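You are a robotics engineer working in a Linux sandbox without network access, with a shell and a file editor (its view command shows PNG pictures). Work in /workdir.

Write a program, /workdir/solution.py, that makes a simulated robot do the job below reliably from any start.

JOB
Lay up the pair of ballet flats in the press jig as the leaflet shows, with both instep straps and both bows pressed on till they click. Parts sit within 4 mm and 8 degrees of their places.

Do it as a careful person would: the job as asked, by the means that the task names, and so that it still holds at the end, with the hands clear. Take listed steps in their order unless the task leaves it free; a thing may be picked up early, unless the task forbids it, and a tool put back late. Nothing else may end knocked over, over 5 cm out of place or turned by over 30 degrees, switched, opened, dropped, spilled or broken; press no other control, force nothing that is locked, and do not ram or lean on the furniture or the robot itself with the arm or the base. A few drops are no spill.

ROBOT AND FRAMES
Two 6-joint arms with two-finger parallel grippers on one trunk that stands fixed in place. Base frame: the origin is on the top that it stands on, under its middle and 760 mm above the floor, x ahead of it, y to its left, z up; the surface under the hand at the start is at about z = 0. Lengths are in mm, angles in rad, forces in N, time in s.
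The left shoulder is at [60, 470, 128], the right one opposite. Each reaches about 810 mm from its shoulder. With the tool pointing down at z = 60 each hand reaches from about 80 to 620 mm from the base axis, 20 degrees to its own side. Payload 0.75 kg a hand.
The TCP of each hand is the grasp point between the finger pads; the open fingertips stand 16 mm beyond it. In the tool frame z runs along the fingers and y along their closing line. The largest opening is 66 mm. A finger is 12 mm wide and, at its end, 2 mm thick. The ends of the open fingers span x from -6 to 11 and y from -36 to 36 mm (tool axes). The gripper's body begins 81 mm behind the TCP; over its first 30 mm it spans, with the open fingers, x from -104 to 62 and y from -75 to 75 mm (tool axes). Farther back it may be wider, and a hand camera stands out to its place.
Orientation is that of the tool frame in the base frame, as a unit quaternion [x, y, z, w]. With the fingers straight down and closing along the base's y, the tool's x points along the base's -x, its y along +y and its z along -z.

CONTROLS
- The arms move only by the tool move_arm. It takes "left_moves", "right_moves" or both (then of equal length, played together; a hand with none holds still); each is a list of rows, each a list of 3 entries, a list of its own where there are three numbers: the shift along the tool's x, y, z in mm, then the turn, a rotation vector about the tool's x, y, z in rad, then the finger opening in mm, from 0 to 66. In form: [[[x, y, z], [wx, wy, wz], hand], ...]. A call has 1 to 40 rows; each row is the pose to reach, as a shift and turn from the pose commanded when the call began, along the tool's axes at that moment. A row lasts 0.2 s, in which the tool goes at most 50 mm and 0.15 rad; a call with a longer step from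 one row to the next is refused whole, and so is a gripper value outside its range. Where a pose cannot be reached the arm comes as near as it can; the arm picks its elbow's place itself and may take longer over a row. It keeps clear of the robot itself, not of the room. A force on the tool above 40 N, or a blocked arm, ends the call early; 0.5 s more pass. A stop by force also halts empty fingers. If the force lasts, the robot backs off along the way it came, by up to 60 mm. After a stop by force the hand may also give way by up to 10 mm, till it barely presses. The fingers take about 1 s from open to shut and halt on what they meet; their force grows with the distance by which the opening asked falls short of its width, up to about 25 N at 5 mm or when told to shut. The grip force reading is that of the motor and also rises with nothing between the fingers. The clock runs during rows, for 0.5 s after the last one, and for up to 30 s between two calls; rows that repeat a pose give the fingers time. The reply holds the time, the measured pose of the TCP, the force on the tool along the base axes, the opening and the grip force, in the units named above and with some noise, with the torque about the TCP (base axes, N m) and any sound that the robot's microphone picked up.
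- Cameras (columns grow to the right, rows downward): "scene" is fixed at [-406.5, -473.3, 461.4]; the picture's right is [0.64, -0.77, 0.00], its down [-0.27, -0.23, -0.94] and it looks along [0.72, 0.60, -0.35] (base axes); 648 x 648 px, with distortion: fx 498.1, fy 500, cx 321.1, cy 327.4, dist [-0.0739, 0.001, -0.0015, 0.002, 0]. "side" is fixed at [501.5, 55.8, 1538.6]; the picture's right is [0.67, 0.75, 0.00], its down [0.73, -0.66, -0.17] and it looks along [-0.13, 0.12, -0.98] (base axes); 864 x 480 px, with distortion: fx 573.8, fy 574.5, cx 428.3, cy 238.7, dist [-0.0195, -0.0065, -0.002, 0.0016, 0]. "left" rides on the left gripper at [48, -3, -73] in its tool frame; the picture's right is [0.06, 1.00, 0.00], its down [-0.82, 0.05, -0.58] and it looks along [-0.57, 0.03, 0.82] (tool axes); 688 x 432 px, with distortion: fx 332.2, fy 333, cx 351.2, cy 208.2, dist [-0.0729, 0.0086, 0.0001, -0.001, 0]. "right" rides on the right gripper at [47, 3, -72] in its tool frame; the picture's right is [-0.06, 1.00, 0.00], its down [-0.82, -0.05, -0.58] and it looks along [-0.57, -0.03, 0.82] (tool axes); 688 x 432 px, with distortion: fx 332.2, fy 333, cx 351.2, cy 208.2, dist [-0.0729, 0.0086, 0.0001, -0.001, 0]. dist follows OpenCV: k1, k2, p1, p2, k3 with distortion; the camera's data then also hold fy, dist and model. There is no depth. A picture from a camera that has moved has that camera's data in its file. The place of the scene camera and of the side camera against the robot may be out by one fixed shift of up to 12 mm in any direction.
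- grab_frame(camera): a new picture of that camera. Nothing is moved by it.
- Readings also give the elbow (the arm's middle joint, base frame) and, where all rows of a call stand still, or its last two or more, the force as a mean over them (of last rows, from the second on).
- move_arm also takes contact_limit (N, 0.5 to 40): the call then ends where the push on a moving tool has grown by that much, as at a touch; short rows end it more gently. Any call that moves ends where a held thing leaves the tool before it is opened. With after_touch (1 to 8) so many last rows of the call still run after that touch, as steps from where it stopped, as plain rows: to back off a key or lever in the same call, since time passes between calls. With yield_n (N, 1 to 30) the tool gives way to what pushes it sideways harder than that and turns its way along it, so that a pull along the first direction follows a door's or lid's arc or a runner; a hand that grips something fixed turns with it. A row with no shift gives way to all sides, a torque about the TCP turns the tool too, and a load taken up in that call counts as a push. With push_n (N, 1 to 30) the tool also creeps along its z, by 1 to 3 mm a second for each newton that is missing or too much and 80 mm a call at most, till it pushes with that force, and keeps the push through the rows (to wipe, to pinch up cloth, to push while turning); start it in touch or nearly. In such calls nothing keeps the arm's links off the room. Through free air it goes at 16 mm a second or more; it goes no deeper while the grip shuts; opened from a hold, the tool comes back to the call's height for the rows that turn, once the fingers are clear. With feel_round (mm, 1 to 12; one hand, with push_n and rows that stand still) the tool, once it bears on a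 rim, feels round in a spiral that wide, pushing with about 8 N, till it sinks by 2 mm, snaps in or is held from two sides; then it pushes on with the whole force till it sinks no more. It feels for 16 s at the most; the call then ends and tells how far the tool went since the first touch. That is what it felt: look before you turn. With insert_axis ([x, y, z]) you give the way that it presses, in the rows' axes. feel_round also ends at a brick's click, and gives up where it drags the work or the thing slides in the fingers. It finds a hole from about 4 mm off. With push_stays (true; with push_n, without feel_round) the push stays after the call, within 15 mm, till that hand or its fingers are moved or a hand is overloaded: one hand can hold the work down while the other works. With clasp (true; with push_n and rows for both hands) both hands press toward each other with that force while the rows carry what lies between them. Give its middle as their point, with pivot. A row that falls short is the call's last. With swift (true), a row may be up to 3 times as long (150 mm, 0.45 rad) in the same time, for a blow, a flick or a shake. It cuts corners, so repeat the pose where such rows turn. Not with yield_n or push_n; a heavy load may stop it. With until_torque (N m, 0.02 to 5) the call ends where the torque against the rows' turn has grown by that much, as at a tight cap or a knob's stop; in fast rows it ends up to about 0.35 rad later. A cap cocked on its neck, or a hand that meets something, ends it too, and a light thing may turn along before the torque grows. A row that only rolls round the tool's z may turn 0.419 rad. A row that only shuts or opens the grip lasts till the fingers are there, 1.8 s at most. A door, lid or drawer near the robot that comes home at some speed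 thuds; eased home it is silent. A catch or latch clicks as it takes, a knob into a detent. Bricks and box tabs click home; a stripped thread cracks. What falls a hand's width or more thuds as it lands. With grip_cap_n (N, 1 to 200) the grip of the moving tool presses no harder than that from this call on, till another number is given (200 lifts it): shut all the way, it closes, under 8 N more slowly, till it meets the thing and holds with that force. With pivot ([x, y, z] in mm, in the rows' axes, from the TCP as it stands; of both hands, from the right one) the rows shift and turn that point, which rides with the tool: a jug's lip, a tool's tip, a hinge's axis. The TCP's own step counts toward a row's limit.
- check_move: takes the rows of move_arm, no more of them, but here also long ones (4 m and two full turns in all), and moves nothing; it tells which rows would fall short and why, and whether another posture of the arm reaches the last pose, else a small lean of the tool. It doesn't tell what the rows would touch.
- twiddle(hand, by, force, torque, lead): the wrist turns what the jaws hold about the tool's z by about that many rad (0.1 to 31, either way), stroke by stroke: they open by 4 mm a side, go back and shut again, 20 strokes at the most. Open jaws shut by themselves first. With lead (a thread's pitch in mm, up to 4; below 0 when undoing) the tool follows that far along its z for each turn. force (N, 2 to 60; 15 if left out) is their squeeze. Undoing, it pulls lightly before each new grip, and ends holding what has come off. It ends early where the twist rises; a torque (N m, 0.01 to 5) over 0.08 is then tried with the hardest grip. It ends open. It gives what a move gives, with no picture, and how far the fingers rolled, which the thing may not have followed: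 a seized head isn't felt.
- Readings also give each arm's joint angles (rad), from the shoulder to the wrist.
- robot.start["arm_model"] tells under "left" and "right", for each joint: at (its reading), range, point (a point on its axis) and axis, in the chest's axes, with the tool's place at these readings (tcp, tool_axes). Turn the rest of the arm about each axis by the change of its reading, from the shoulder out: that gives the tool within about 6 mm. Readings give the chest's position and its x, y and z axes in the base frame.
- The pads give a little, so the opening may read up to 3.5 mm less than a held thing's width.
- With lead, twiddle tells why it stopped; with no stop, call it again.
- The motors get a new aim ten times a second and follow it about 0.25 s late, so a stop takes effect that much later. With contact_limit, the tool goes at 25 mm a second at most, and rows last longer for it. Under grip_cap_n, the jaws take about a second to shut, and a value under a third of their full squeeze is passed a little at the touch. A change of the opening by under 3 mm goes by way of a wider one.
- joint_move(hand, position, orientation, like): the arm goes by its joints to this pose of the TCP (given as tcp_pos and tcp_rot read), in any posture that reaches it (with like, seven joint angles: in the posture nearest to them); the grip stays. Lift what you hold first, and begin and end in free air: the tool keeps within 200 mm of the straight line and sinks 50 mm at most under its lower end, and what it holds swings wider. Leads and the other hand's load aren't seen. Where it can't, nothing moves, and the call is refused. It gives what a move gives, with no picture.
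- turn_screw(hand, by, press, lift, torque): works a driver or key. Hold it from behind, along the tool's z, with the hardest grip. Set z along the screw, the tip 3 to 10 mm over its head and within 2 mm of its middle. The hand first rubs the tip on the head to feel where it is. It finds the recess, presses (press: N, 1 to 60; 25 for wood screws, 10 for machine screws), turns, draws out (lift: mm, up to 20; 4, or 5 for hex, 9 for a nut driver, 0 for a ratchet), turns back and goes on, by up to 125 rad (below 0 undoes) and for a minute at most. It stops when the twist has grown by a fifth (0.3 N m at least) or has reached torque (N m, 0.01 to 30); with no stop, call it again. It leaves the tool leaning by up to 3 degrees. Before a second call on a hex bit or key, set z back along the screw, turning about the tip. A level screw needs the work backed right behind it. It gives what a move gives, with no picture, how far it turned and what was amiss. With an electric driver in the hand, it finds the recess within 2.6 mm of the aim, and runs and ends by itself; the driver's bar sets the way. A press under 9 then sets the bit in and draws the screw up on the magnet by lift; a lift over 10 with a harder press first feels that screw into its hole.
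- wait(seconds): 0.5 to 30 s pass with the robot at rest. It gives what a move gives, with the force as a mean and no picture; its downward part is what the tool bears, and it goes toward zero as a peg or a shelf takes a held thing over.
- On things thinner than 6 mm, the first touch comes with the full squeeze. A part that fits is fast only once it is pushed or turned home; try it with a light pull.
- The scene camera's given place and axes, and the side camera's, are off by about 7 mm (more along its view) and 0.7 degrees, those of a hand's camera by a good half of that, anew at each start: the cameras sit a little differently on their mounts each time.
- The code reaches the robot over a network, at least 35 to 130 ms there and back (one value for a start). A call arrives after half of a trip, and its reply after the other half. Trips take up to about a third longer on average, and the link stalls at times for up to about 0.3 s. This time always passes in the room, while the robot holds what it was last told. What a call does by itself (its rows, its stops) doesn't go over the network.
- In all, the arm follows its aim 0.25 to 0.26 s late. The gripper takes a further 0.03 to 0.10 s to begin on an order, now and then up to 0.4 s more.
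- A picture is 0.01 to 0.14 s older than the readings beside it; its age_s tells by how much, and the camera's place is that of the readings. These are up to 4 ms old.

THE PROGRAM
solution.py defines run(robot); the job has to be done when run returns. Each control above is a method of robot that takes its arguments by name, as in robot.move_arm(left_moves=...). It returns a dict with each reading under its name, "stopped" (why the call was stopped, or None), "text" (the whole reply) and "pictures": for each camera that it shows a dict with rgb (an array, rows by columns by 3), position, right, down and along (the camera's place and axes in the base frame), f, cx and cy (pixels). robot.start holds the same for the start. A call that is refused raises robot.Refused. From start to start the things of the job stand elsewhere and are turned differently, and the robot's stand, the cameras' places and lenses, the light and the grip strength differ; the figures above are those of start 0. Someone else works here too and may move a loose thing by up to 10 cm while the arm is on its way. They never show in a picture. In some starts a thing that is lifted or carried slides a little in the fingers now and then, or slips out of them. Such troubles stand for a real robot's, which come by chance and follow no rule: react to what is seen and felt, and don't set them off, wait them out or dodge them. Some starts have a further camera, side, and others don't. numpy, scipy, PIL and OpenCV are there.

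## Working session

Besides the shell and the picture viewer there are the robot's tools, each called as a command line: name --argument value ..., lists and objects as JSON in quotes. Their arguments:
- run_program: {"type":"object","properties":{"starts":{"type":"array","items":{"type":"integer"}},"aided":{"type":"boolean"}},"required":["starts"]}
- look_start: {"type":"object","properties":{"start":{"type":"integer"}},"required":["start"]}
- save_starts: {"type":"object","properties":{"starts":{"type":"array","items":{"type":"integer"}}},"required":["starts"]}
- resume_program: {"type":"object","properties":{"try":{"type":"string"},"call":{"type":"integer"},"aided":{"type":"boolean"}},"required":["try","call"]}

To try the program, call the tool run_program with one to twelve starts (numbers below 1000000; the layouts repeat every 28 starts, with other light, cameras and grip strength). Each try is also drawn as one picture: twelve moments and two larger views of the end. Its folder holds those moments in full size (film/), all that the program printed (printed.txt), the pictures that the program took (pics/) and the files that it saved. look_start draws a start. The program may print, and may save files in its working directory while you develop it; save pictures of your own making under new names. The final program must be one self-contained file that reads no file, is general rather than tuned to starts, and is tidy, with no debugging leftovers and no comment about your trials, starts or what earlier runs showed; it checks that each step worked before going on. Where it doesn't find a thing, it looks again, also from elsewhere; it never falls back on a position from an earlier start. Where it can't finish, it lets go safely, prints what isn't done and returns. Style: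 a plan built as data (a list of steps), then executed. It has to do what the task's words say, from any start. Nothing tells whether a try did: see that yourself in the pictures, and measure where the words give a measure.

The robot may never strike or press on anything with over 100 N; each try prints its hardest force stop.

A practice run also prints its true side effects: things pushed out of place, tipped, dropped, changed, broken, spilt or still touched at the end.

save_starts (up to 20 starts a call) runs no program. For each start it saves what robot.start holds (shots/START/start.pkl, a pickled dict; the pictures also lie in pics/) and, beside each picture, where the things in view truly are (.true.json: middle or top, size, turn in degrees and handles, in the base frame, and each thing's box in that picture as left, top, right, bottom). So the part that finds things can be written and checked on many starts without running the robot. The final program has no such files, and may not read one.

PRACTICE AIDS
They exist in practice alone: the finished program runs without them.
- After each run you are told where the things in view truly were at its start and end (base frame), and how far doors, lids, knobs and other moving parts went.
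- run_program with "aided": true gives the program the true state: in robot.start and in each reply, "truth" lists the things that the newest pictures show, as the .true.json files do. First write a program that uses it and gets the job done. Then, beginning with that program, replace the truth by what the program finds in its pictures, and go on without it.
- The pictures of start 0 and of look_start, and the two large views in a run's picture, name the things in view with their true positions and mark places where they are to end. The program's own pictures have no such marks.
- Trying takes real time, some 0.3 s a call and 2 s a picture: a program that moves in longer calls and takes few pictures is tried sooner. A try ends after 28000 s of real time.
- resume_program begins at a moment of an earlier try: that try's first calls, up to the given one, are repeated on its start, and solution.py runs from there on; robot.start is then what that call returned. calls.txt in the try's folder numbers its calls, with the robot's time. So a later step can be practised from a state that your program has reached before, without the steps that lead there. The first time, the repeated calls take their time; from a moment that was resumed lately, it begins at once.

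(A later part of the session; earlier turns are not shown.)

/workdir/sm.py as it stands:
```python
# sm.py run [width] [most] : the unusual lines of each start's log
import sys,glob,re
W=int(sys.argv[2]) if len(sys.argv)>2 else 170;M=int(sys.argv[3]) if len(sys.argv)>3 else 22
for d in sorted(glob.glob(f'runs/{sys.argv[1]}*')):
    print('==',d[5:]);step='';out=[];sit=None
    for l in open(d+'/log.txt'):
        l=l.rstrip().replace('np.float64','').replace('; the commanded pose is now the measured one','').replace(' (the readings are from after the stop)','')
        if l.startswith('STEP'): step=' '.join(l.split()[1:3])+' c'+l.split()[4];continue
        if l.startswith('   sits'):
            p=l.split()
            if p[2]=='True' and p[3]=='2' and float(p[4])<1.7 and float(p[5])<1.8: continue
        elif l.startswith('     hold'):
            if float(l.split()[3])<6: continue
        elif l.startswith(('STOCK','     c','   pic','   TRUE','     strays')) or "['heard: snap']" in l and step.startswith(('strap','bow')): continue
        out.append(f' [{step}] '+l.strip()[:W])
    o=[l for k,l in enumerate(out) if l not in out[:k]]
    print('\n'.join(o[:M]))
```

run_program --starts '[86,87,89,90,91,93,94,95,96,97]' --aided true

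```text
start 86: the program ran to its end; ended at 2986 s after 2757 calls; force stops 3, the hardest at 60 N; side effects: none; picture: runs/027_start86/film.png
truly, at the start (base frame, mm): low heel middle [322.0, 533.0, 7.0], turned 42.0 degrees; left cup sole middle [321.0, 182.0, 7.0], turned -132.0 degrees; steel shank middle [362.0, 407.0, 17.0], turned -93.0 degrees; forefoot cushion middle [289.0, 411.0, 17.0], turned -93.0 degrees; left insole middle [292.0, 331.0, 17.0], turned -93.0 degrees; gel heel pad middle [227.0, 415.0, 18.0], turned -93.0 degrees; left pink upper middle [103.0, 188.0, 22.0], turned 4.0 degrees; low heel middle [389.0, -185.0, 7.0], turned 93.0 degrees; right cup sole middle [211.0, -248.0, 7.0], turned -74.0 degrees; steel shank middle [226.0, -476.0, 17.0], turned -92.0 degrees; forefoot cushion middle [299.0, -478.0, 17.0], turned -92.0 degrees; right insole middle [283.0, -397.0, 17.0], turned -92.0 degrees; gel heel pad middle [361.0, -479.0, 18.0], turned -92.0 degrees; right pink upper middle [97.0, -37.0, 22.0], turned -4.0 degrees; instep strap middle [544.0, 347.0, 15.0], turned 31.0 degrees; white bow middle [466.0, 322.0, 5.0], turned -116.0 degrees
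truly, at the end (base frame, mm): low heel middle [248.0, 52.0, 17.0], turned -88.0 degrees; left cup sole middle [319.0, 52.0, 25.0], turned -91.0 degrees; steel shank middle [300.0, 52.0, 23.0], turned -90.0 degrees; forefoot cushion middle [361.0, 52.0, 23.0], turned -90.0 degrees; left insole middle [319.0, 52.0, 27.0], turned -91.0 degrees; gel heel pad middle [252.0, 53.0, 28.0], turned -90.0 degrees; left pink upper middle [315.0, 58.0, 54.0], turned -86.0 degrees; low heel middle [248.0, -52.0, 17.0], turned -90.0 degrees; right cup sole middle [319.0, -51.0, 25.0], turned -90.0 degrees; steel shank middle [300.0, -51.0, 23.0], turned -90.0 degrees; forefoot cushion middle [360.0, -52.0, 23.0], turned -90.0 degrees; right insole middle [319.0, -51.0, 27.0], turned -90.0 degrees; gel heel pad middle [250.0, -51.0, 28.0], turned -91.0 degrees; right pink upper middle [320.0, -51.0, 50.0], turned -90.0 degrees; instep strap middle [304.0, 59.0, 67.0], turned -82.0 degrees; white bow middle [120.0, 240.0, 5.0], turned -95.0 degrees

start 87: the program ran to its end; ended at 1410 s after 1279 calls; force stops 0; side effects: none; picture: runs/027_start87/film.png
truly, at the start (base frame, mm): low heel middle [477.0, 513.0, 7.0], turned 29.0 degrees; left cup sole middle [300.0, 439.0, 7.0], turned -83.0 degrees; steel shank middle [387.0, 666.0, 17.0], turned -92.0 degrees; forefoot cushion middle [315.0, 669.0, 17.0], turned -92.0 degrees; left insole middle [319.0, 588.0, 17.0], turned -92.0 degrees; gel heel pad middle [253.0, 671.0, 18.0], turned -92.0 degrees; left pink upper middle [236.0, 342.0, 22.0], turned -89.0 degrees; low heel middle [122.0, -206.0, 7.0], turned 89.0 degrees; right cup sole middle [300.0, -53.0, 7.0], turned -89.0 degrees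; steel shank middle [233.0, -229.0, 17.0], turned -92.0 degrees; forefoot cushion middle [306.0, -231.0, 17.0], turned -92.0 degrees; right insole middle [291.0, -150.0, 17.0], turned -92.0 degrees; gel heel pad middle [368.0, -233.0, 18.0], turned -92.0 degrees; right pink upper middle [303.0, 32.0, 22.0], turned -92.0 degrees; instep strap middle [161.0, 612.0, 15.0], turned 178.0 degrees; white bow middle [455.0, 637.0, 5.0], turned -98.0 degrees
truly, at the end (base frame, mm): low heel middle [248.0, 252.0, 17.0], turned -90.0 degrees; left cup sole middle [319.0, 251.0, 25.0], turned -90.0 degrees; steel shank middle [300.0, 251.0, 23.0], turned -90.0 degrees; forefoot cushion middle [360.0, 251.0, 23.0], turned -90.0 degrees; left insole middle [319.0, 251.0, 27.0], turned -90.0 degrees; gel heel pad middle [250.0, 251.0, 28.0], turned -90.0 degrees; left pink upper middle [320.0, 251.0, 50.0], turned -91.0 degrees; low heel middle [248.0, 147.0, 17.0], turned -90.0 degrees; right cup sole middle [320.0, 147.0, 25.0], turned -90.0 degrees; steel shank middle [300.0, 147.0, 23.0], turned -90.0 degrees; forefoot cushion middle [361.0, 148.0, 23.0], turned -90.0 degrees; right insole middle [320.0, 147.0, 27.0], turned -90.0 degrees; gel heel pad middle [252.0, 147.0, 28.0], turned -89.0 degrees; right pink upper middle [320.0, 147.0, 50.0], turned -90.0 degrees; instep strap middle [308.0, 253.0, 62.0], turned -90.0 degrees; white bow middle [371.0, 248.0, 64.0], turned 90.0 degrees

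start 89: the program ran to its end; ended at 1277 s after 1250 calls; force stops 2, the hardest at 47 N; side effects: none; picture: runs/027_start89/film.png
truly, at the start (base frame, mm): low heel middle [602.0, 676.0, 7.0], turned 172.0 degrees; left cup sole middle [61.0, 674.0, 7.0], turned -7.0 degrees; steel shank middle [367.0, 633.0, 17.0], turned -96.0 degrees; forefoot cushion middle [294.0, 641.0, 17.0], turned -96.0 degrees; left insole middle [294.0, 560.0, 17.0], turned -96.0 degrees; gel heel pad middle [233.0, 647.0, 18.0], turned -96.0 degrees; left pink upper middle [325.0, 448.0, 22.0], turned -89.0 degrees; low heel middle [102.0, -193.0, 7.0], turned 159.0 degrees; right cup sole middle [238.0, -69.0, 7.0], turned -88.0 degrees; steel shank middle [248.0, -267.0, 17.0], turned -102.0 degrees; forefoot cushion middle [320.0, -282.0, 17.0], turned -102.0 degrees; right insole middle [318.0, -200.0, 17.0], turned -102.0 degrees; gel heel pad middle [381.0, -295.0, 18.0], turned -102.0 degrees; right pink upper middle [126.0, 144.0, 22.0], turned 11.0 degrees; instep strap middle [531.0, 540.0, 15.0], turned 63.0 degrees; white bow middle [434.0, 520.0, 5.0], turned -87.0 degrees
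truly, at the end (base frame, mm): low heel middle [248.0, 252.0, 17.0], turned -88.0 degrees; left cup sole middle [319.0, 252.0, 25.0], turned -90.0 degrees; steel shank middle [300.0, 252.0, 23.0], turned -90.0 degrees; forefoot cushion middle [360.0, 251.0, 23.0], turned -90.0 degrees; left insole middle [319.0, 252.0, 27.0], turned -90.0 degrees; gel heel pad middle [252.0, 251.0, 28.0], turned 90.0 degrees; left pink upper middle [320.0, 252.0, 50.0], turned -90.0 degrees; low heel middle [248.0, 148.0, 17.0], turned -89.0 degrees; right cup sole middle [319.0, 148.0, 25.0], turned -90.0 degrees; steel shank middle [299.0, 148.0, 23.0], turned 91.0 degrees; forefoot cushion middle [360.0, 148.0, 23.0], turned 91.0 degrees; right insole middle [319.0, 147.0, 27.0], turned -90.0 degrees; gel heel pad middle [252.0, 147.0, 28.0], turned -89.0 degrees; right pink upper middle [319.0, 147.0, 50.0], turned -90.0 degrees; instep strap middle [308.0, 254.0, 62.0], turned 90.0 degrees; white bow middle [371.0, 250.0, 64.0], turned -90.0 degrees

start 90: the program ran to its end; ended at 917 s after 882 calls; force stops 0; side effects: none; picture: runs/027_start90/film.png
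truly, at the start (base frame, mm): low heel middle [447.0, 181.0, 7.0], turned -105.0 degrees; left cup sole middle [300.0, 252.0, 7.0], turned -92.0 degrees; steel shank middle [375.0, 431.0, 17.0], turned -86.0 degrees; forefoot cushion middle [302.0, 426.0, 17.0], turned -86.0 degrees; left insole middle [316.0, 347.0, 17.0], turned -86.0 degrees; gel heel pad middle [241.0, 421.0, 18.0], turned -86.0 degrees; left pink upper middle [303.0, 167.0, 22.0], turned -89.0 degrees; low heel middle [134.0, -308.0, 7.0], turned 0.0 degrees; right cup sole middle [300.0, -253.0, 7.0], turned -89.0 degrees; steel shank middle [256.0, -441.0, 17.0], turned -83.0 degrees; forefoot cushion middle [329.0, -432.0, 17.0], turned -83.0 degrees; right insole middle [301.0, -355.0, 17.0], turned -83.0 degrees; gel heel pad middle [390.0, -425.0, 18.0], turned -83.0 degrees; right pink upper middle [250.0, -155.0, 22.0], turned -94.0 degrees; instep strap middle [38.0, 323.0, 15.0], turned -157.0 degrees; white bow middle [487.0, 290.0, 5.0], turned -108.0 degrees
truly, at the end (base frame, mm): low heel middle [248.0, 52.0, 17.0], turned -90.0 degrees; left cup sole middle [319.0, 52.0, 25.0], turned -90.0 degrees; steel shank middle [300.0, 52.0, 23.0], turned -89.0 degrees; forefoot cushion middle [360.0, 52.0, 23.0], turned -88.0 degrees; left insole middle [319.0, 52.0, 27.0], turned -89.0 degrees; gel heel pad middle [251.0, 52.0, 28.0], turned -89.0 degrees; left pink upper middle [320.0, 52.0, 50.0], turned -90.0 degrees; low heel middle [248.0, -52.0, 17.0], turned -89.0 degrees; right cup sole middle [319.0, -51.0, 25.0], turned -90.0 degrees; steel shank middle [300.0, -50.0, 23.0], turned -90.0 degrees; forefoot cushion middle [360.0, -51.0, 23.0], turned -90.0 degrees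; right insole middle [319.0, -51.0, 27.0], turned -90.0 degrees; gel heel pad middle [250.0, -50.0, 28.0], turned -90.0 degrees; right pink upper middle [319.0, -51.0, 50.0], turned -90.0 degrees; instep strap middle [308.0, 53.0, 62.0], turned -90.0 degrees; white bow middle [371.0, 50.0, 64.0], turned -90.0 degrees

start 91: the program ran to its end; ended at 1232 s after 1119 calls; force stops 0; side effects: none; picture: runs/027_start91/film.png
truly, at the start (base frame, mm): low heel middle [420.0, 263.0, 7.0], turned 47.0 degrees; left cup sole middle [236.0, 212.0, 7.0], turned -101.0 degrees; steel shank middle [385.0, 457.0, 17.0], turned -92.0 degrees; forefoot cushion middle [313.0, 459.0, 17.0], turned -92.0 degrees; left insole middle [318.0, 379.0, 17.0], turned -92.0 degrees; gel heel pad middle [251.0, 460.0, 18.0], turned -92.0 degrees; left pink upper middle [134.0, 20.0, 22.0], turned -173.0 degrees; low heel middle [376.0, -161.0, 7.0], turned -35.0 degrees; right cup sole middle [326.0, -266.0, 7.0], turned -91.0 degrees; steel shank middle [262.0, -470.0, 17.0], turned -79.0 degrees; forefoot cushion middle [334.0, -456.0, 17.0], turned -79.0 degrees; right insole middle [301.0, -381.0, 17.0], turned -79.0 degrees; gel heel pad middle [395.0, -444.0, 18.0], turned -79.0 degrees; right pink upper middle [104.0, -237.0, 22.0], turned -172.0 degrees; instep strap middle [443.0, 171.0, 15.0], turned -35.0 degrees; white bow middle [476.0, 392.0, 5.0], turned -95.0 degrees
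truly, at the end (base frame, mm): low heel middle [248.0, 52.0, 17.0], turned -90.0 degrees; left cup sole middle [319.0, 52.0, 25.0], turned -90.0 degrees; steel shank middle [301.0, 52.0, 23.0], turned -90.0 degrees; forefoot cushion middle [360.0, 52.0, 23.0], turned -90.0 degrees; left insole middle [319.0, 52.0, 27.0], turned -90.0 degrees; gel heel pad middle [251.0, 52.0, 28.0], turned 90.0 degrees; left pink upper middle [319.0, 52.0, 50.0], turned -90.0 degrees; low heel middle [248.0, -52.0, 17.0], turned -90.0 degrees; right cup sole middle [319.0, -51.0, 25.0], turned -90.0 degrees; steel shank middle [299.0, -52.0, 23.0], turned -91.0 degrees; forefoot cushion middle [361.0, -51.0, 23.0], turned -90.0 degrees; right insole middle [319.0, -51.0, 27.0], turned -90.0 degrees; gel heel pad middle [251.0, -51.0, 28.0], turned -90.0 degrees; right pink upper middle [319.0, -51.0, 50.0], turned -90.0 degrees; instep strap middle [307.0, 54.0, 62.0], turned 90.0 degrees; white bow middle [370.0, 50.0, 64.0], turned -90.0 degrees

start 93: the program ran to its end; ended at 1133 s after 1083 calls; force stops 0; side effects: none; picture: runs/027_start93/film.png
truly, at the start (base frame, mm): low heel middle [530.0, 352.0, 7.0], turned 96.0 degrees; left cup sole middle [201.0, 350.0, 7.0], turned -71.0 degrees; steel shank middle [372.0, 563.0, 17.0], turned -85.0 degrees; forefoot cushion middle [299.0, 557.0, 17.0], turned -85.0 degrees; left insole middle [314.0, 478.0, 17.0], turned -85.0 degrees; gel heel pad middle [237.0, 552.0, 18.0], turned -85.0 degrees; left pink upper middle [137.0, 87.0, 22.0], turned -169.0 degrees; low heel middle [561.0, -205.0, 7.0], turned -149.0 degrees; right cup sole middle [302.0, -164.0, 7.0], turned -103.0 degrees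; steel shank middle [259.0, -350.0, 17.0], turned -93.0 degrees; forefoot cushion middle [331.0, -354.0, 17.0], turned -93.0 degrees; right insole middle [318.0, -273.0, 17.0], turned -93.0 degrees; gel heel pad middle [393.0, -358.0, 18.0], turned -93.0 degrees; right pink upper middle [340.0, -52.0, 22.0], turned -88.0 degrees; instep strap middle [326.0, 258.0, 15.0], turned 176.0 degrees; white bow middle [588.0, 439.0, 5.0], turned -87.0 degrees
truly, at the end (base frame, mm): low heel middle [248.0, 152.0, 17.0], turned -90.0 degrees; left cup sole middle [319.0, 151.0, 25.0], turned -90.0 degrees; steel shank middle [299.0, 151.0, 23.0], turned 90.0 degrees; forefoot cushion middle [360.0, 151.0, 23.0], turned -89.0 degrees; left insole middle [319.0, 151.0, 27.0], turned -90.0 degrees; gel heel pad middle [250.0, 151.0, 28.0], turned -90.0 degrees; left pink upper middle [320.0, 151.0, 50.0], turned -90.0 degrees; low heel middle [248.0, 48.0, 17.0], turned -90.0 degrees; right cup sole middle [319.0, 47.0, 25.0], turned -91.0 degrees; steel shank middle [300.0, 47.0, 23.0], turned 89.0 degrees; forefoot cushion middle [360.0, 48.0, 23.0], turned 89.0 degrees; right insole middle [320.0, 47.0, 27.0], turned -90.0 degrees; gel heel pad middle [251.0, 48.0, 28.0], turned 90.0 degrees; right pink upper middle [319.0, 47.0, 50.0], turned -91.0 degrees; instep strap middle [308.0, 153.0, 62.0], turned -89.0 degrees; white bow middle [371.0, 149.0, 64.0], turned -89.0 degrees

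start 94: the program ran to its end; ended at 1206 s after 832 calls; force stops 0; side effects: none; picture: runs/027_start94/film.png
truly, at the start (base frame, mm): low heel middle [479.0, 314.0, 7.0], turned 154.0 degrees; left cup sole middle [228.0, 318.0, 7.0], turned -90.0 degrees; steel shank middle [363.0, 491.0, 17.0], turned -96.0 degrees; forefoot cushion middle [290.0, 499.0, 17.0], turned -96.0 degrees; left insole middle [290.0, 418.0, 17.0], turned -96.0 degrees; gel heel pad middle [229.0, 505.0, 18.0], turned -96.0 degrees; left pink upper middle [318.0, 221.0, 22.0], turned -96.0 degrees; low heel middle [433.0, -112.0, 7.0], turned 3.0 degrees; right cup sole middle [284.0, -163.0, 7.0], turned -108.0 degrees; steel shank middle [246.0, -376.0, 17.0], turned -89.0 degrees; forefoot cushion middle [319.0, -375.0, 17.0], turned -89.0 degrees; right insole middle [299.0, -295.0, 17.0], turned -89.0 degrees; gel heel pad middle [381.0, -373.0, 18.0], turned -89.0 degrees; right pink upper middle [133.0, 92.0, 22.0], turned -17.0 degrees; instep strap middle [483.0, 553.0, 15.0], turned -35.0 degrees; white bow middle [454.0, 470.0, 5.0], turned -104.0 degrees
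truly, at the end (base frame, mm): low heel middle [481.0, 313.0, 7.0], turned 156.0 degrees; left cup sole middle [228.0, 318.0, 7.0], turned -90.0 degrees; steel shank middle [363.0, 491.0, 17.0], turned -96.0 degrees; forefoot cushion middle [290.0, 499.0, 17.0], turned -96.0 degrees; left insole middle [290.0, 418.0, 17.0], turned -96.0 degrees; gel heel pad middle [229.0, 505.0, 18.0], turned -96.0 degrees; left pink upper middle [318.0, 221.0, 22.0], turned -96.0 degrees; low heel middle [248.0, 102.0, 17.0], turned -90.0 degrees; right cup sole middle [284.0, -163.0, 7.0], turned -108.0 degrees; steel shank middle [246.0, -376.0, 17.0], turned -89.0 degrees; forefoot cushion middle [319.0, -375.0, 17.0], turned -89.0 degrees; right insole middle [299.0, -295.0, 17.0], turned -89.0 degrees; gel heel pad middle [381.0, -373.0, 18.0], turned -89.0 degrees; right pink upper middle [133.0, 92.0, 22.0], turned -17.0 degrees; instep strap middle [483.0, 553.0, 15.0], turned -35.0 degrees; white bow middle [454.0, 470.0, 5.0], turned -104.0 degrees

start 95: the program ran to its end; ended at 1081 s after 995 calls; force stops 2, the hardest at 52 N; side effects: none; picture: runs/027_start95/film.png
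truly, at the start (base frame, mm): low heel middle [221.0, 654.0, 7.0], turned 11.0 degrees; left cup sole middle [300.0, 352.0, 7.0], turned -92.0 degrees; steel shank middle [378.0, 528.0, 17.0], turned -86.0 degrees; forefoot cushion middle [305.0, 524.0, 17.0], turned -86.0 degrees; left insole middle [318.0, 444.0, 17.0], turned -86.0 degrees; gel heel pad middle [243.0, 520.0, 18.0], turned -86.0 degrees; left pink upper middle [311.0, 258.0, 22.0], turned -92.0 degrees; low heel middle [373.0, -170.0, 7.0], turned -88.0 degrees; right cup sole middle [155.0, -131.0, 7.0], turned 99.0 degrees; steel shank middle [250.0, -345.0, 17.0], turned -84.0 degrees; forefoot cushion middle [323.0, -338.0, 17.0], turned -84.0 degrees; right insole middle [297.0, -260.0, 17.0], turned -84.0 degrees; gel heel pad middle [384.0, -332.0, 18.0], turned -84.0 degrees; right pink upper middle [126.0, 56.0, 22.0], turned 18.0 degrees; instep strap middle [527.0, 373.0, 15.0], turned 19.0 degrees; white bow middle [547.0, 455.0, 5.0], turned -64.0 degrees
truly, at the end (base frame, mm): low heel middle [248.0, 152.0, 17.0], turned -90.0 degrees; left cup sole middle [319.0, 152.0, 25.0], turned -90.0 degrees; steel shank middle [299.0, 152.0, 23.0], turned -90.0 degrees; forefoot cushion middle [360.0, 152.0, 23.0], turned -90.0 degrees; left insole middle [319.0, 152.0, 27.0], turned -90.0 degrees; gel heel pad middle [251.0, 151.0, 28.0], turned -90.0 degrees; left pink upper middle [318.0, 152.0, 50.0], turned -90.0 degrees; low heel middle [248.0, 48.0, 17.0], turned -90.0 degrees; right cup sole middle [319.0, 49.0, 25.0], turned -90.0 degrees; steel shank middle [299.0, 49.0, 23.0], turned -91.0 degrees; forefoot cushion middle [359.0, 49.0, 23.0], turned 90.0 degrees; right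 insole middle [319.0, 49.0, 27.0], turned -90.0 degrees; gel heel pad middle [252.0, 49.0, 28.0], turned 90.0 degrees; right pink upper middle [319.0, 49.0, 50.0], turned -90.0 degrees; instep strap middle [306.0, 153.0, 62.0], turned -90.0 degrees; white bow middle [369.0, 150.0, 64.0], turned 90.0 degrees

start 96: the program ran to its end; ended at 1329 s after 1256 calls; force stops 0; side effects: none; picture: runs/027_start96/film.png
truly, at the start (base frame, mm): low heel middle [473.0, 314.0, 7.0], turned 113.0 degrees; left cup sole middle [199.0, 260.0, 7.0], turned -93.0 degrees; steel shank middle [360.0, 430.0, 17.0], turned -90.0 degrees; forefoot cushion middle [287.0, 430.0, 17.0], turned -90.0 degrees; left insole middle [295.0, 350.0, 17.0], turned -90.0 degrees; gel heel pad middle [225.0, 430.0, 18.0], turned -90.0 degrees; left pink upper middle [196.0, 163.0, 22.0], turned -94.0 degrees; low heel middle [461.0, -517.0, 7.0], turned -126.0 degrees; right cup sole middle [11.0, -301.0, 7.0], turned 179.0 degrees; steel shank middle [255.0, -436.0, 17.0], turned -89.0 degrees; forefoot cushion middle [328.0, -435.0, 17.0], turned -89.0 degrees; right insole middle [309.0, -355.0, 17.0], turned -89.0 degrees; gel heel pad middle [390.0, -434.0, 18.0], turned -89.0 degrees; right pink upper middle [344.0, -205.0, 22.0], turned 161.0 degrees; instep strap middle [330.0, 528.0, 15.0], turned -146.0 degrees; white bow middle [549.0, 304.0, 5.0], turned -113.0 degrees
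truly, at the end (base frame, mm): low heel middle [248.0, 52.0, 17.0], turned -90.0 degrees; left cup sole middle [319.0, 51.0, 25.0], turned -90.0 degrees; steel shank middle [300.0, 52.0, 23.0], turned -90.0 degrees; forefoot cushion middle [360.0, 51.0, 23.0], turned -90.0 degrees; left insole middle [319.0, 51.0, 27.0], turned -90.0 degrees; gel heel pad middle [251.0, 51.0, 28.0], turned -90.0 degrees; left pink upper middle [319.0, 51.0, 50.0], turned -89.0 degrees; low heel middle [248.0, -52.0, 17.0], turned -90.0 degrees; right cup sole middle [319.0, -53.0, 25.0], turned -90.0 degrees; steel shank middle [300.0, -53.0, 23.0], turned -91.0 degrees; forefoot cushion middle [361.0, -53.0, 23.0], turned -90.0 degrees; right insole middle [319.0, -54.0, 27.0], turned -90.0 degrees; gel heel pad middle [252.0, -53.0, 28.0], turned -90.0 degrees; right pink upper middle [318.0, -53.0, 50.0], turned -90.0 degrees; instep strap middle [307.0, 53.0, 62.0], turned -89.0 degrees; white bow middle [370.0, 50.0, 64.0], turned -90.0 degrees

start 97: the program ran to its end; ended at 1215 s after 1117 calls; force stops 0; side effects: none; picture: runs/027_start97/film.png
truly, at the start (base frame, mm): low heel middle [61.0, 305.0, 7.0], turned 164.0 degrees; left cup sole middle [305.0, 350.0, 7.0], turned -93.0 degrees; steel shank middle [361.0, 538.0, 17.0], turned -88.0 degrees; forefoot cushion middle [288.0, 535.0, 17.0], turned -88.0 degrees; left insole middle [299.0, 455.0, 17.0], turned -88.0 degrees; gel heel pad middle [226.0, 533.0, 18.0], turned -88.0 degrees; left pink upper middle [114.0, 155.0, 22.0], turned -24.0 degrees; low heel middle [452.0, -75.0, 7.0], turned 155.0 degrees; right cup sole middle [345.0, -173.0, 7.0], turned -94.0 degrees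; steel shank middle [254.0, -350.0, 17.0], turned -91.0 degrees; forefoot cushion middle [327.0, -351.0, 17.0], turned -91.0 degrees; right insole middle [311.0, -271.0, 17.0], turned -91.0 degrees; gel heel pad middle [389.0, -352.0, 18.0], turned -91.0 degrees; right pink upper middle [287.0, -80.0, 22.0], turned -90.0 degrees; instep strap middle [358.0, 257.0, 15.0], turned 116.0 degrees; white bow middle [488.0, 528.0, 5.0], turned -73.0 degrees
truly, at the end (base frame, mm): low heel middle [248.0, 152.0, 17.0], turned -89.0 degrees; left cup sole middle [319.0, 151.0, 25.0], turned -90.0 degrees; steel shank middle [301.0, 152.0, 23.0], turned 89.0 degrees; forefoot cushion middle [360.0, 152.0, 23.0], turned -90.0 degrees; left insole middle [319.0, 152.0, 27.0], turned -90.0 degrees; gel heel pad middle [251.0, 152.0, 28.0], turned -90.0 degrees; left pink upper middle [320.0, 151.0, 50.0], turned -90.0 degrees; low heel middle [248.0, 48.0, 17.0], turned -90.0 degrees; right cup sole middle [319.0, 48.0, 25.0], turned -90.0 degrees; steel shank middle [300.0, 49.0, 23.0], turned -90.0 degrees; forefoot cushion middle [361.0, 48.0, 23.0], turned 90.0 degrees; right insole middle [319.0, 48.0, 27.0], turned -90.0 degrees; gel heel pad middle [251.0, 49.0, 28.0], turned -90.0 degrees; right pink upper middle [319.0, 48.0, 50.0], turned -90.0 degrees; instep strap middle [308.0, 153.0, 62.0], turned -90.0 degrees; white bow middle [371.0, 149.0, 64.0], turned -90.0 degrees
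```

```bash
cd /workdir && python3 sm.py 027_start94 200 30; python3 sm.py 027_start86 170 90
```

```text
== 027_start94
 [heel 1 c69] SEARCH heel 34 views cpu 40: heel+1 top() [ 414.9 -121.5    3.7] yaw 91 lean 0 q0.91 TRUE [433.0, -112.0, 7.0] 93.0 tilt 0
 [heel -1 c218] lay right heel: the fingers shut to 0 mm on the heel
 [heel -1 c218] hold left cost 7.9 [7.0, 0.0, 5.1, 5.5, 0.0, 45.6, 12.0] lean 10
 [heel -1 c218] LOST heel [464. 303.  -4.]
 [heel -1 c218] lay right heel: the heel is not where it was
 [heel -1 c218] SEARCH heel 37 views cpu 42: heel+1 top() [243.1 107.6  12.1] yaw 91 lean 9 q0.00 TRUE [248.0, 102.0, 17.0] 0.0 tilt 0
 [heel -1 c218] RELAY heel+1 top() [243.1 107.6  12.1] yaw 91 lean 9 q0.00
 [heel -1 c218] LOST heel [243. 107.   8.]
 [heel -1 c218] SEARCH heel 61 views cpu 76: TRUE [248.0, 102.0, 17.0] 0.0 tilt 0
 [heel -1 c218] lay right heel: no heel is to be seen
 [heel -1 c218] SEARCH heel 4 views cpu 10: heel+1 top() [242.  112.2  15. ] yaw 96 lean 11 q0.00 TRUE [248.0, 102.0, 17.0] 0.0 tilt 0
 [heel -1 c218] RELAY heel+1 top() [242.  112.2  15. ] yaw 96 lean 11 q0.00
 [heel -1 c218] LOST heel [243. 112.  11.]
 [heel -1 c218] SEARCH heel 4 views cpu 11: heel+1 top() [241.5 130.    6.4] yaw 97 lean 5 q0.48 TRUE [248.0, 102.0, 17.0] 0.0 tilt 0
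 [heel -1 c218] hold left cost 7.4 [7.0, 0.0, 6.4, 5.5, 0.0, 45.6, 12.0] lean 3
 [heel -1 c218] LOST heel [242. 130.   3.]
 [heel -1 c218] SEARCH heel 4 views cpu 13: heel+1 top() [229.9 131.7   9.7] yaw 96 lean 13 q0.44 TRUE [248.0, 102.0, 17.0] 0.0 tilt 0
 [heel -1 c218] LOST heel [230. 132.   6.]
 [heel -1 c218] SEARCH heel 67 views cpu 94: TRUE [248.0, 102.0, 17.0] 0.0 tilt 0
 [withdraw: 0 c831] NOT DONE lay right heel; lay left sole; lay right sole; lay left shank; lay right shank; lay left cushion; lay right cushion; lay left insole; lay right insole; lay left gel; lay right gel; lay left u
 [withdraw: 0 c831] END call 832 real 1417 cpu 345
== 027_start86
 [shank 1 c224] sits shank True 3 1.0 1.5 TRUE [300.0, 51.0, 23.0] 0.0 tilt 0
 [cushion -1 c351] DROP cushion lift [ 292. -477.   54.]
 [cushion -1 c351] lay right cushion: dropped on purpose
 [cushion -1 c351] LOST cushion [ 298. -478.   69.]
 [cushion -1 c351] SEARCH cushion 4 views cpu 3: cushion+1 top() [ 292.8 -477.5   17.1] yaw -2 lean 2 q0.95 TRUE [300.0, -478.0, 17.0] -2.0 tilt 0
 [cushion -1 c351] sits cushion False 5 1.0 2.4 TRUE [360.0, -52.0, 23.0] 1.0 tilt 0
 [cushion -1 c351] lay right cushion: the cushion does not sit in its place
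 [cushion -1 c351] sits cushion True 2 1.0 2.0 TRUE [360.0, -52.0, 23.0] 1.0 tilt 0
 [insole 1 c439] DROP insole way [282.  93. 100.]
 [insole 1 c439] !! 458 move_arm ['heard: thud']
 [insole 1 c439] lay left insole: dropped on purpose
 [insole 1 c439] LOST insole [284.  94. 117.]
 [insole 1 c439] SEARCH insole 4 views cpu 8: insole+1 top(0, 180) [308.  145.6   0.7] yaw -179 lean 0 q0.93 TRUE [312.0, 145.0, 2.0] 182.0 tilt 180
 [insole 1 c439] RELAY insole+1 top(0, 180) [308.  145.6   0.7] yaw -179 lean 0 q0.93
 [insole 1 c439] hold left cost 22.1 [25.0, 2.2, 0.4, 1.2, -0.0, 43.1, 12.0] lean 42
 [insole 1 c439] !! 499 joint_move ['stopped (left hand): the force on the tool passed its limit at 60 N']
 [insole 1 c439] lay left insole: a move was stopped (stopped (left hand): the force on the tool passed its limit at 60 N)
 [insole 1 c439] RELAY insole+1 top(0, 180) [308.1 145.7   0.3] yaw -179 lean 1 q0.93
 [insole 1 c439] hold left cost 22.8 [25.0, 2.2, 0.8, 1.2, -0.0, 43.1, 12.0] lean 36
 [insole 1 c439] lay left insole: the fingers shut to 0 mm on the insole
 [insole 1 c439] RELAY insole+1 top(0, 180) [308.6 145.3  -0.6] yaw -179 lean 4 q0.93
 [insole 1 c439] hold left cost 34.4 [62.0, 0.4, 3.3, 1.3, 0.0, 44.3, 12.0] lean 36
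 [insole 1 c439] REFUSED 544 joint_move it found no way there; nothing moved
 [insole 1 c439] !! 577 move_arm ['heard: thud']
 [insole 1 c439] LOST insole [250. 601.  63.]
 [insole 1 c439] SEARCH insole 4 views cpu 7: insole+1 top() [258.8 578.7   1.2] yaw 114 lean 0 q0.96 TRUE [253.0, 580.0, 2.0] 114.0 tilt 0
 [gel -1 c723] DROP gel lift [ 355. -480.   55.]
 [gel -1 c723] lay right gel: dropped on purpose
 [gel -1 c723] LOST gel [ 360. -480.   71.]
 [gel -1 c723] SEARCH gel 4 views cpu 5: gel+1 top() [ 340.4 -480.    15.7] yaw -170 lean 29 q0.87 TRUE [347.0, -478.0, 16.0] 8.0 tilt 30
 [upper 1 c805] DROP upper over [283.  50.  54.]
 [upper 1 c805] lay left upper: dropped on purpose
 [upper 1 c805] !! 852 joint_move ['stopped (left hand): the force on the tool passed its limit at 49 N']
 [upper 1 c805] !! 867 joint_move ['stopped (left hand): the force on the tool passed its limit at 45 N']
 [upper 1 c805] LOST upper [ 53. 220.  41.]
 [upper 1 c805] SEARCH upper 4 views cpu 11: upper+1 top() [ 90.2 218.4  22.5] yaw -1 lean 0 q0.82 TRUE [89.0, 218.0, 22.0] 0.0 tilt 0
 [upper -1 c933] DROP upper way [186. -52.  98.]
 [upper -1 c933] lay right upper: dropped on purpose
 [upper -1 c933] LOST upper [186. -51. 113.]
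 [upper -1 c933] SEARCH upper 30 views cpu 54: upper-1 top() [193.2 -38.1  55.9] yaw 36 lean 28 q0.77 TRUE [194.0, -36.0, 56.0] 44.0 tilt 28
 [upper -1 c933] RELAY upper-1 top() [193.2 -38.1  55.9] yaw 36 lean 28 q0.77
 [upper -1 c933] THEN check right sole; check right insole; check right gel; check left upper; lay right upper
 [check:sole -1 c1087] sits sole True 2 2.2 1.6 TRUE [319.0, -51.0, 25.0] 0.0 tilt 0
 [check:insole -1 c1093] sits insole True 2 0.3 2.5 TRUE [319.0, -51.0, 27.0] 0.0 tilt 0
 [check:upper 1 c1105] sits upper True 2 2.4 2.4 TRUE [318.0, 52.0, 50.0] 0.0 tilt 0
 [upper -1 c1112] sits upper True 2 2.6 2.3 TRUE [320.0, -51.0, 50.0] 0.0 tilt 0
 [bow 1 c1236] DROP bow lift [429. 334.  44.]
 [bow 1 c1236] lay left bow: dropped on purpose
 [bow 1 c1236] LOST bow [434. 332.  59.]
 [bow 1 c1236] SEARCH bow 4 views cpu 3: bow+1 top() [416.8 352.2   5.1] yaw 21 lean 0 q0.83 TRUE [414.0, 356.0, 5.0] 22.0 tilt 180
 [bow 1 c1236] lay left bow: the bow does not click
 [bow 1 c1236] LOST bow [130. 240.   0.]
 [bow 1 c1236] SEARCH bow 4 views cpu 3: bow+1 top() [121.  239.7   5.2] yaw -5 lean 0 q0.81 TRUE [119.0, 240.0, 5.0] -4.0 tilt 180
 [bow 1 c1236] THEN check left upper; check right upper; check left strap; check right strap; lay left bow
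 [check:upper 1 c1585] sits upper False 5 13.9 4.9 TRUE [319.0, 56.0, 53.0] 5.0 tilt 4
 [check:upper 1 c1585] THEN lay left upper
 [upper 1 c1600] RELAY upper+1 top(0, 180) [320.1  53.4  52.4] yaw 4 lean 3 q0.82
 [upper 1 c1600] hold right cost 20.8 [-66.5, -1.4, 31.3, 35.5, 0.0, 56.0, 12.0] lean 43
 [upper 1 c1600] LOST upper [320.  55.  30.]
 [upper 1 c1600] lay left upper: the upper is not where it was
 [upper 1 c1600] SEARCH upper 4 views cpu 12: upper+1 top() [320.3  53.6  53. ] yaw 4 lean 4 q0.75 TRUE [319.0, 56.0, 53.0] 5.0 tilt 4
 [upper 1 c1600] RELAY upper+1 top() [320.3  53.6  53. ] yaw 4 lean 4 q0.75
 [upper 1 c1600] THEN check left sole; check left insole; check left gel; check right upper; check left strap; check right strap; lay left upper
 [check:sole 1 c1662] sits sole True 2 2.2 2.4 TRUE [320.0, 52.0, 25.0] 0.0 tilt 0
 [check:insole 1 c1669] sits insole True 2 0.6 3.2 TRUE [320.0, 52.0, 26.0] 0.0 tilt 0
 [check:upper -1 c1682] sits upper True 2 2.3 2.3 TRUE [320.0, -51.0, 50.0] 0.0 tilt 0
 [upper 1 c1689] !! 1703 move_arm ['heard: pop']
 [upper 1 c1689] sits upper True 3 1.8 0.6 TRUE [321.0, 52.0, 50.0] 0.0 tilt 0
 [check:upper -1 c1747] sits upper True 2 2.4 2.3 TRUE [320.0, -51.0, 50.0] 0.0 tilt 0
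 [bow 1 c1768] lay left bow: the bow does not click
 [bow 1 c1768] LOST bow [130. 240.   0.]
 [bow 1 c1768] SEARCH bow 4 views cpu 4: bow+1 top() [124.  240.2   5.2] yaw -5 lean 0 q0.81 TRUE [121.0, 241.0, 5.0] -4.0 tilt 180
 [bow 1 c1768] THEN check right upper; check left strap; check right strap; check left upper; lay left bow
 [check:upper -1 c2076] sits upper True 2 2.4 2.3 TRUE [320.0, -51.0, 50.0] 0.0 tilt 0
 [check:upper 1 c2097] sits upper False 5 20.4 4.9 TRUE [313.0, 60.0, 54.0] 6.0 tilt 0
 [check:upper 1 c2097] THEN lay left upper
 [upper 1 c2113] RELAY upper+1 top(0, 180) [314.4  57.5  53.6] yaw 5 lean 0 q0.75
 [upper 1 c2113] hold right cost 21.0 [-66.5, -1.4, 31.3, 35.5, 0.0, 56.0, 12.0] lean 42
 [upper 1 c2113] LOST upper [314.  57.  31.]
 [upper 1 c2113] lay left upper: the upper is not where it was
 [upper 1 c2113] SEARCH upper 4 views cpu 10: upper+1 top() [314.6  57.7  53.7] yaw 5 lean 0 q0.79 TRUE [313.0, 60.0, 54.0] 6.0 tilt 0
 [upper 1 c2113] RELAY upper+1 top() [314.6  57.7  53.7] yaw 5 lean 0 q0.79
 [upper 1 c2113] THEN check left sole; check left insole; check left gel; check right upper; check left strap; check right strap; lay left upper
 [check:sole 1 c2175] sits sole True 2 2.9 -0.0 TRUE [320.0, 51.0, 25.0] -1.0 tilt 0
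 [check:upper -1 c2195] sits upper True 2 2.4 2.3 TRUE [320.0, -51.0, 50.0] 0.0 tilt 0
 [check:strap 1 c2202] LOST strap [302.  58.  51.]
 [check:strap 1 c2202] sits strap False 5 563.0 32.7 TRUE [255.0, 611.0, 35.0] -39.0 tilt 0
 [check:strap 1 c2202] THEN lay left strap
 [strap 1 c2218] SEARCH strap 19 views cpu 8: strap+1 top() [262.  607.4  34.6] yaw 140 lean 1 q0.85 TRUE [255.0, 611.0, 35.0] -39.0 tilt 0
 [strap 1 c2218] lay left strap: there is no need to lift the strap
```

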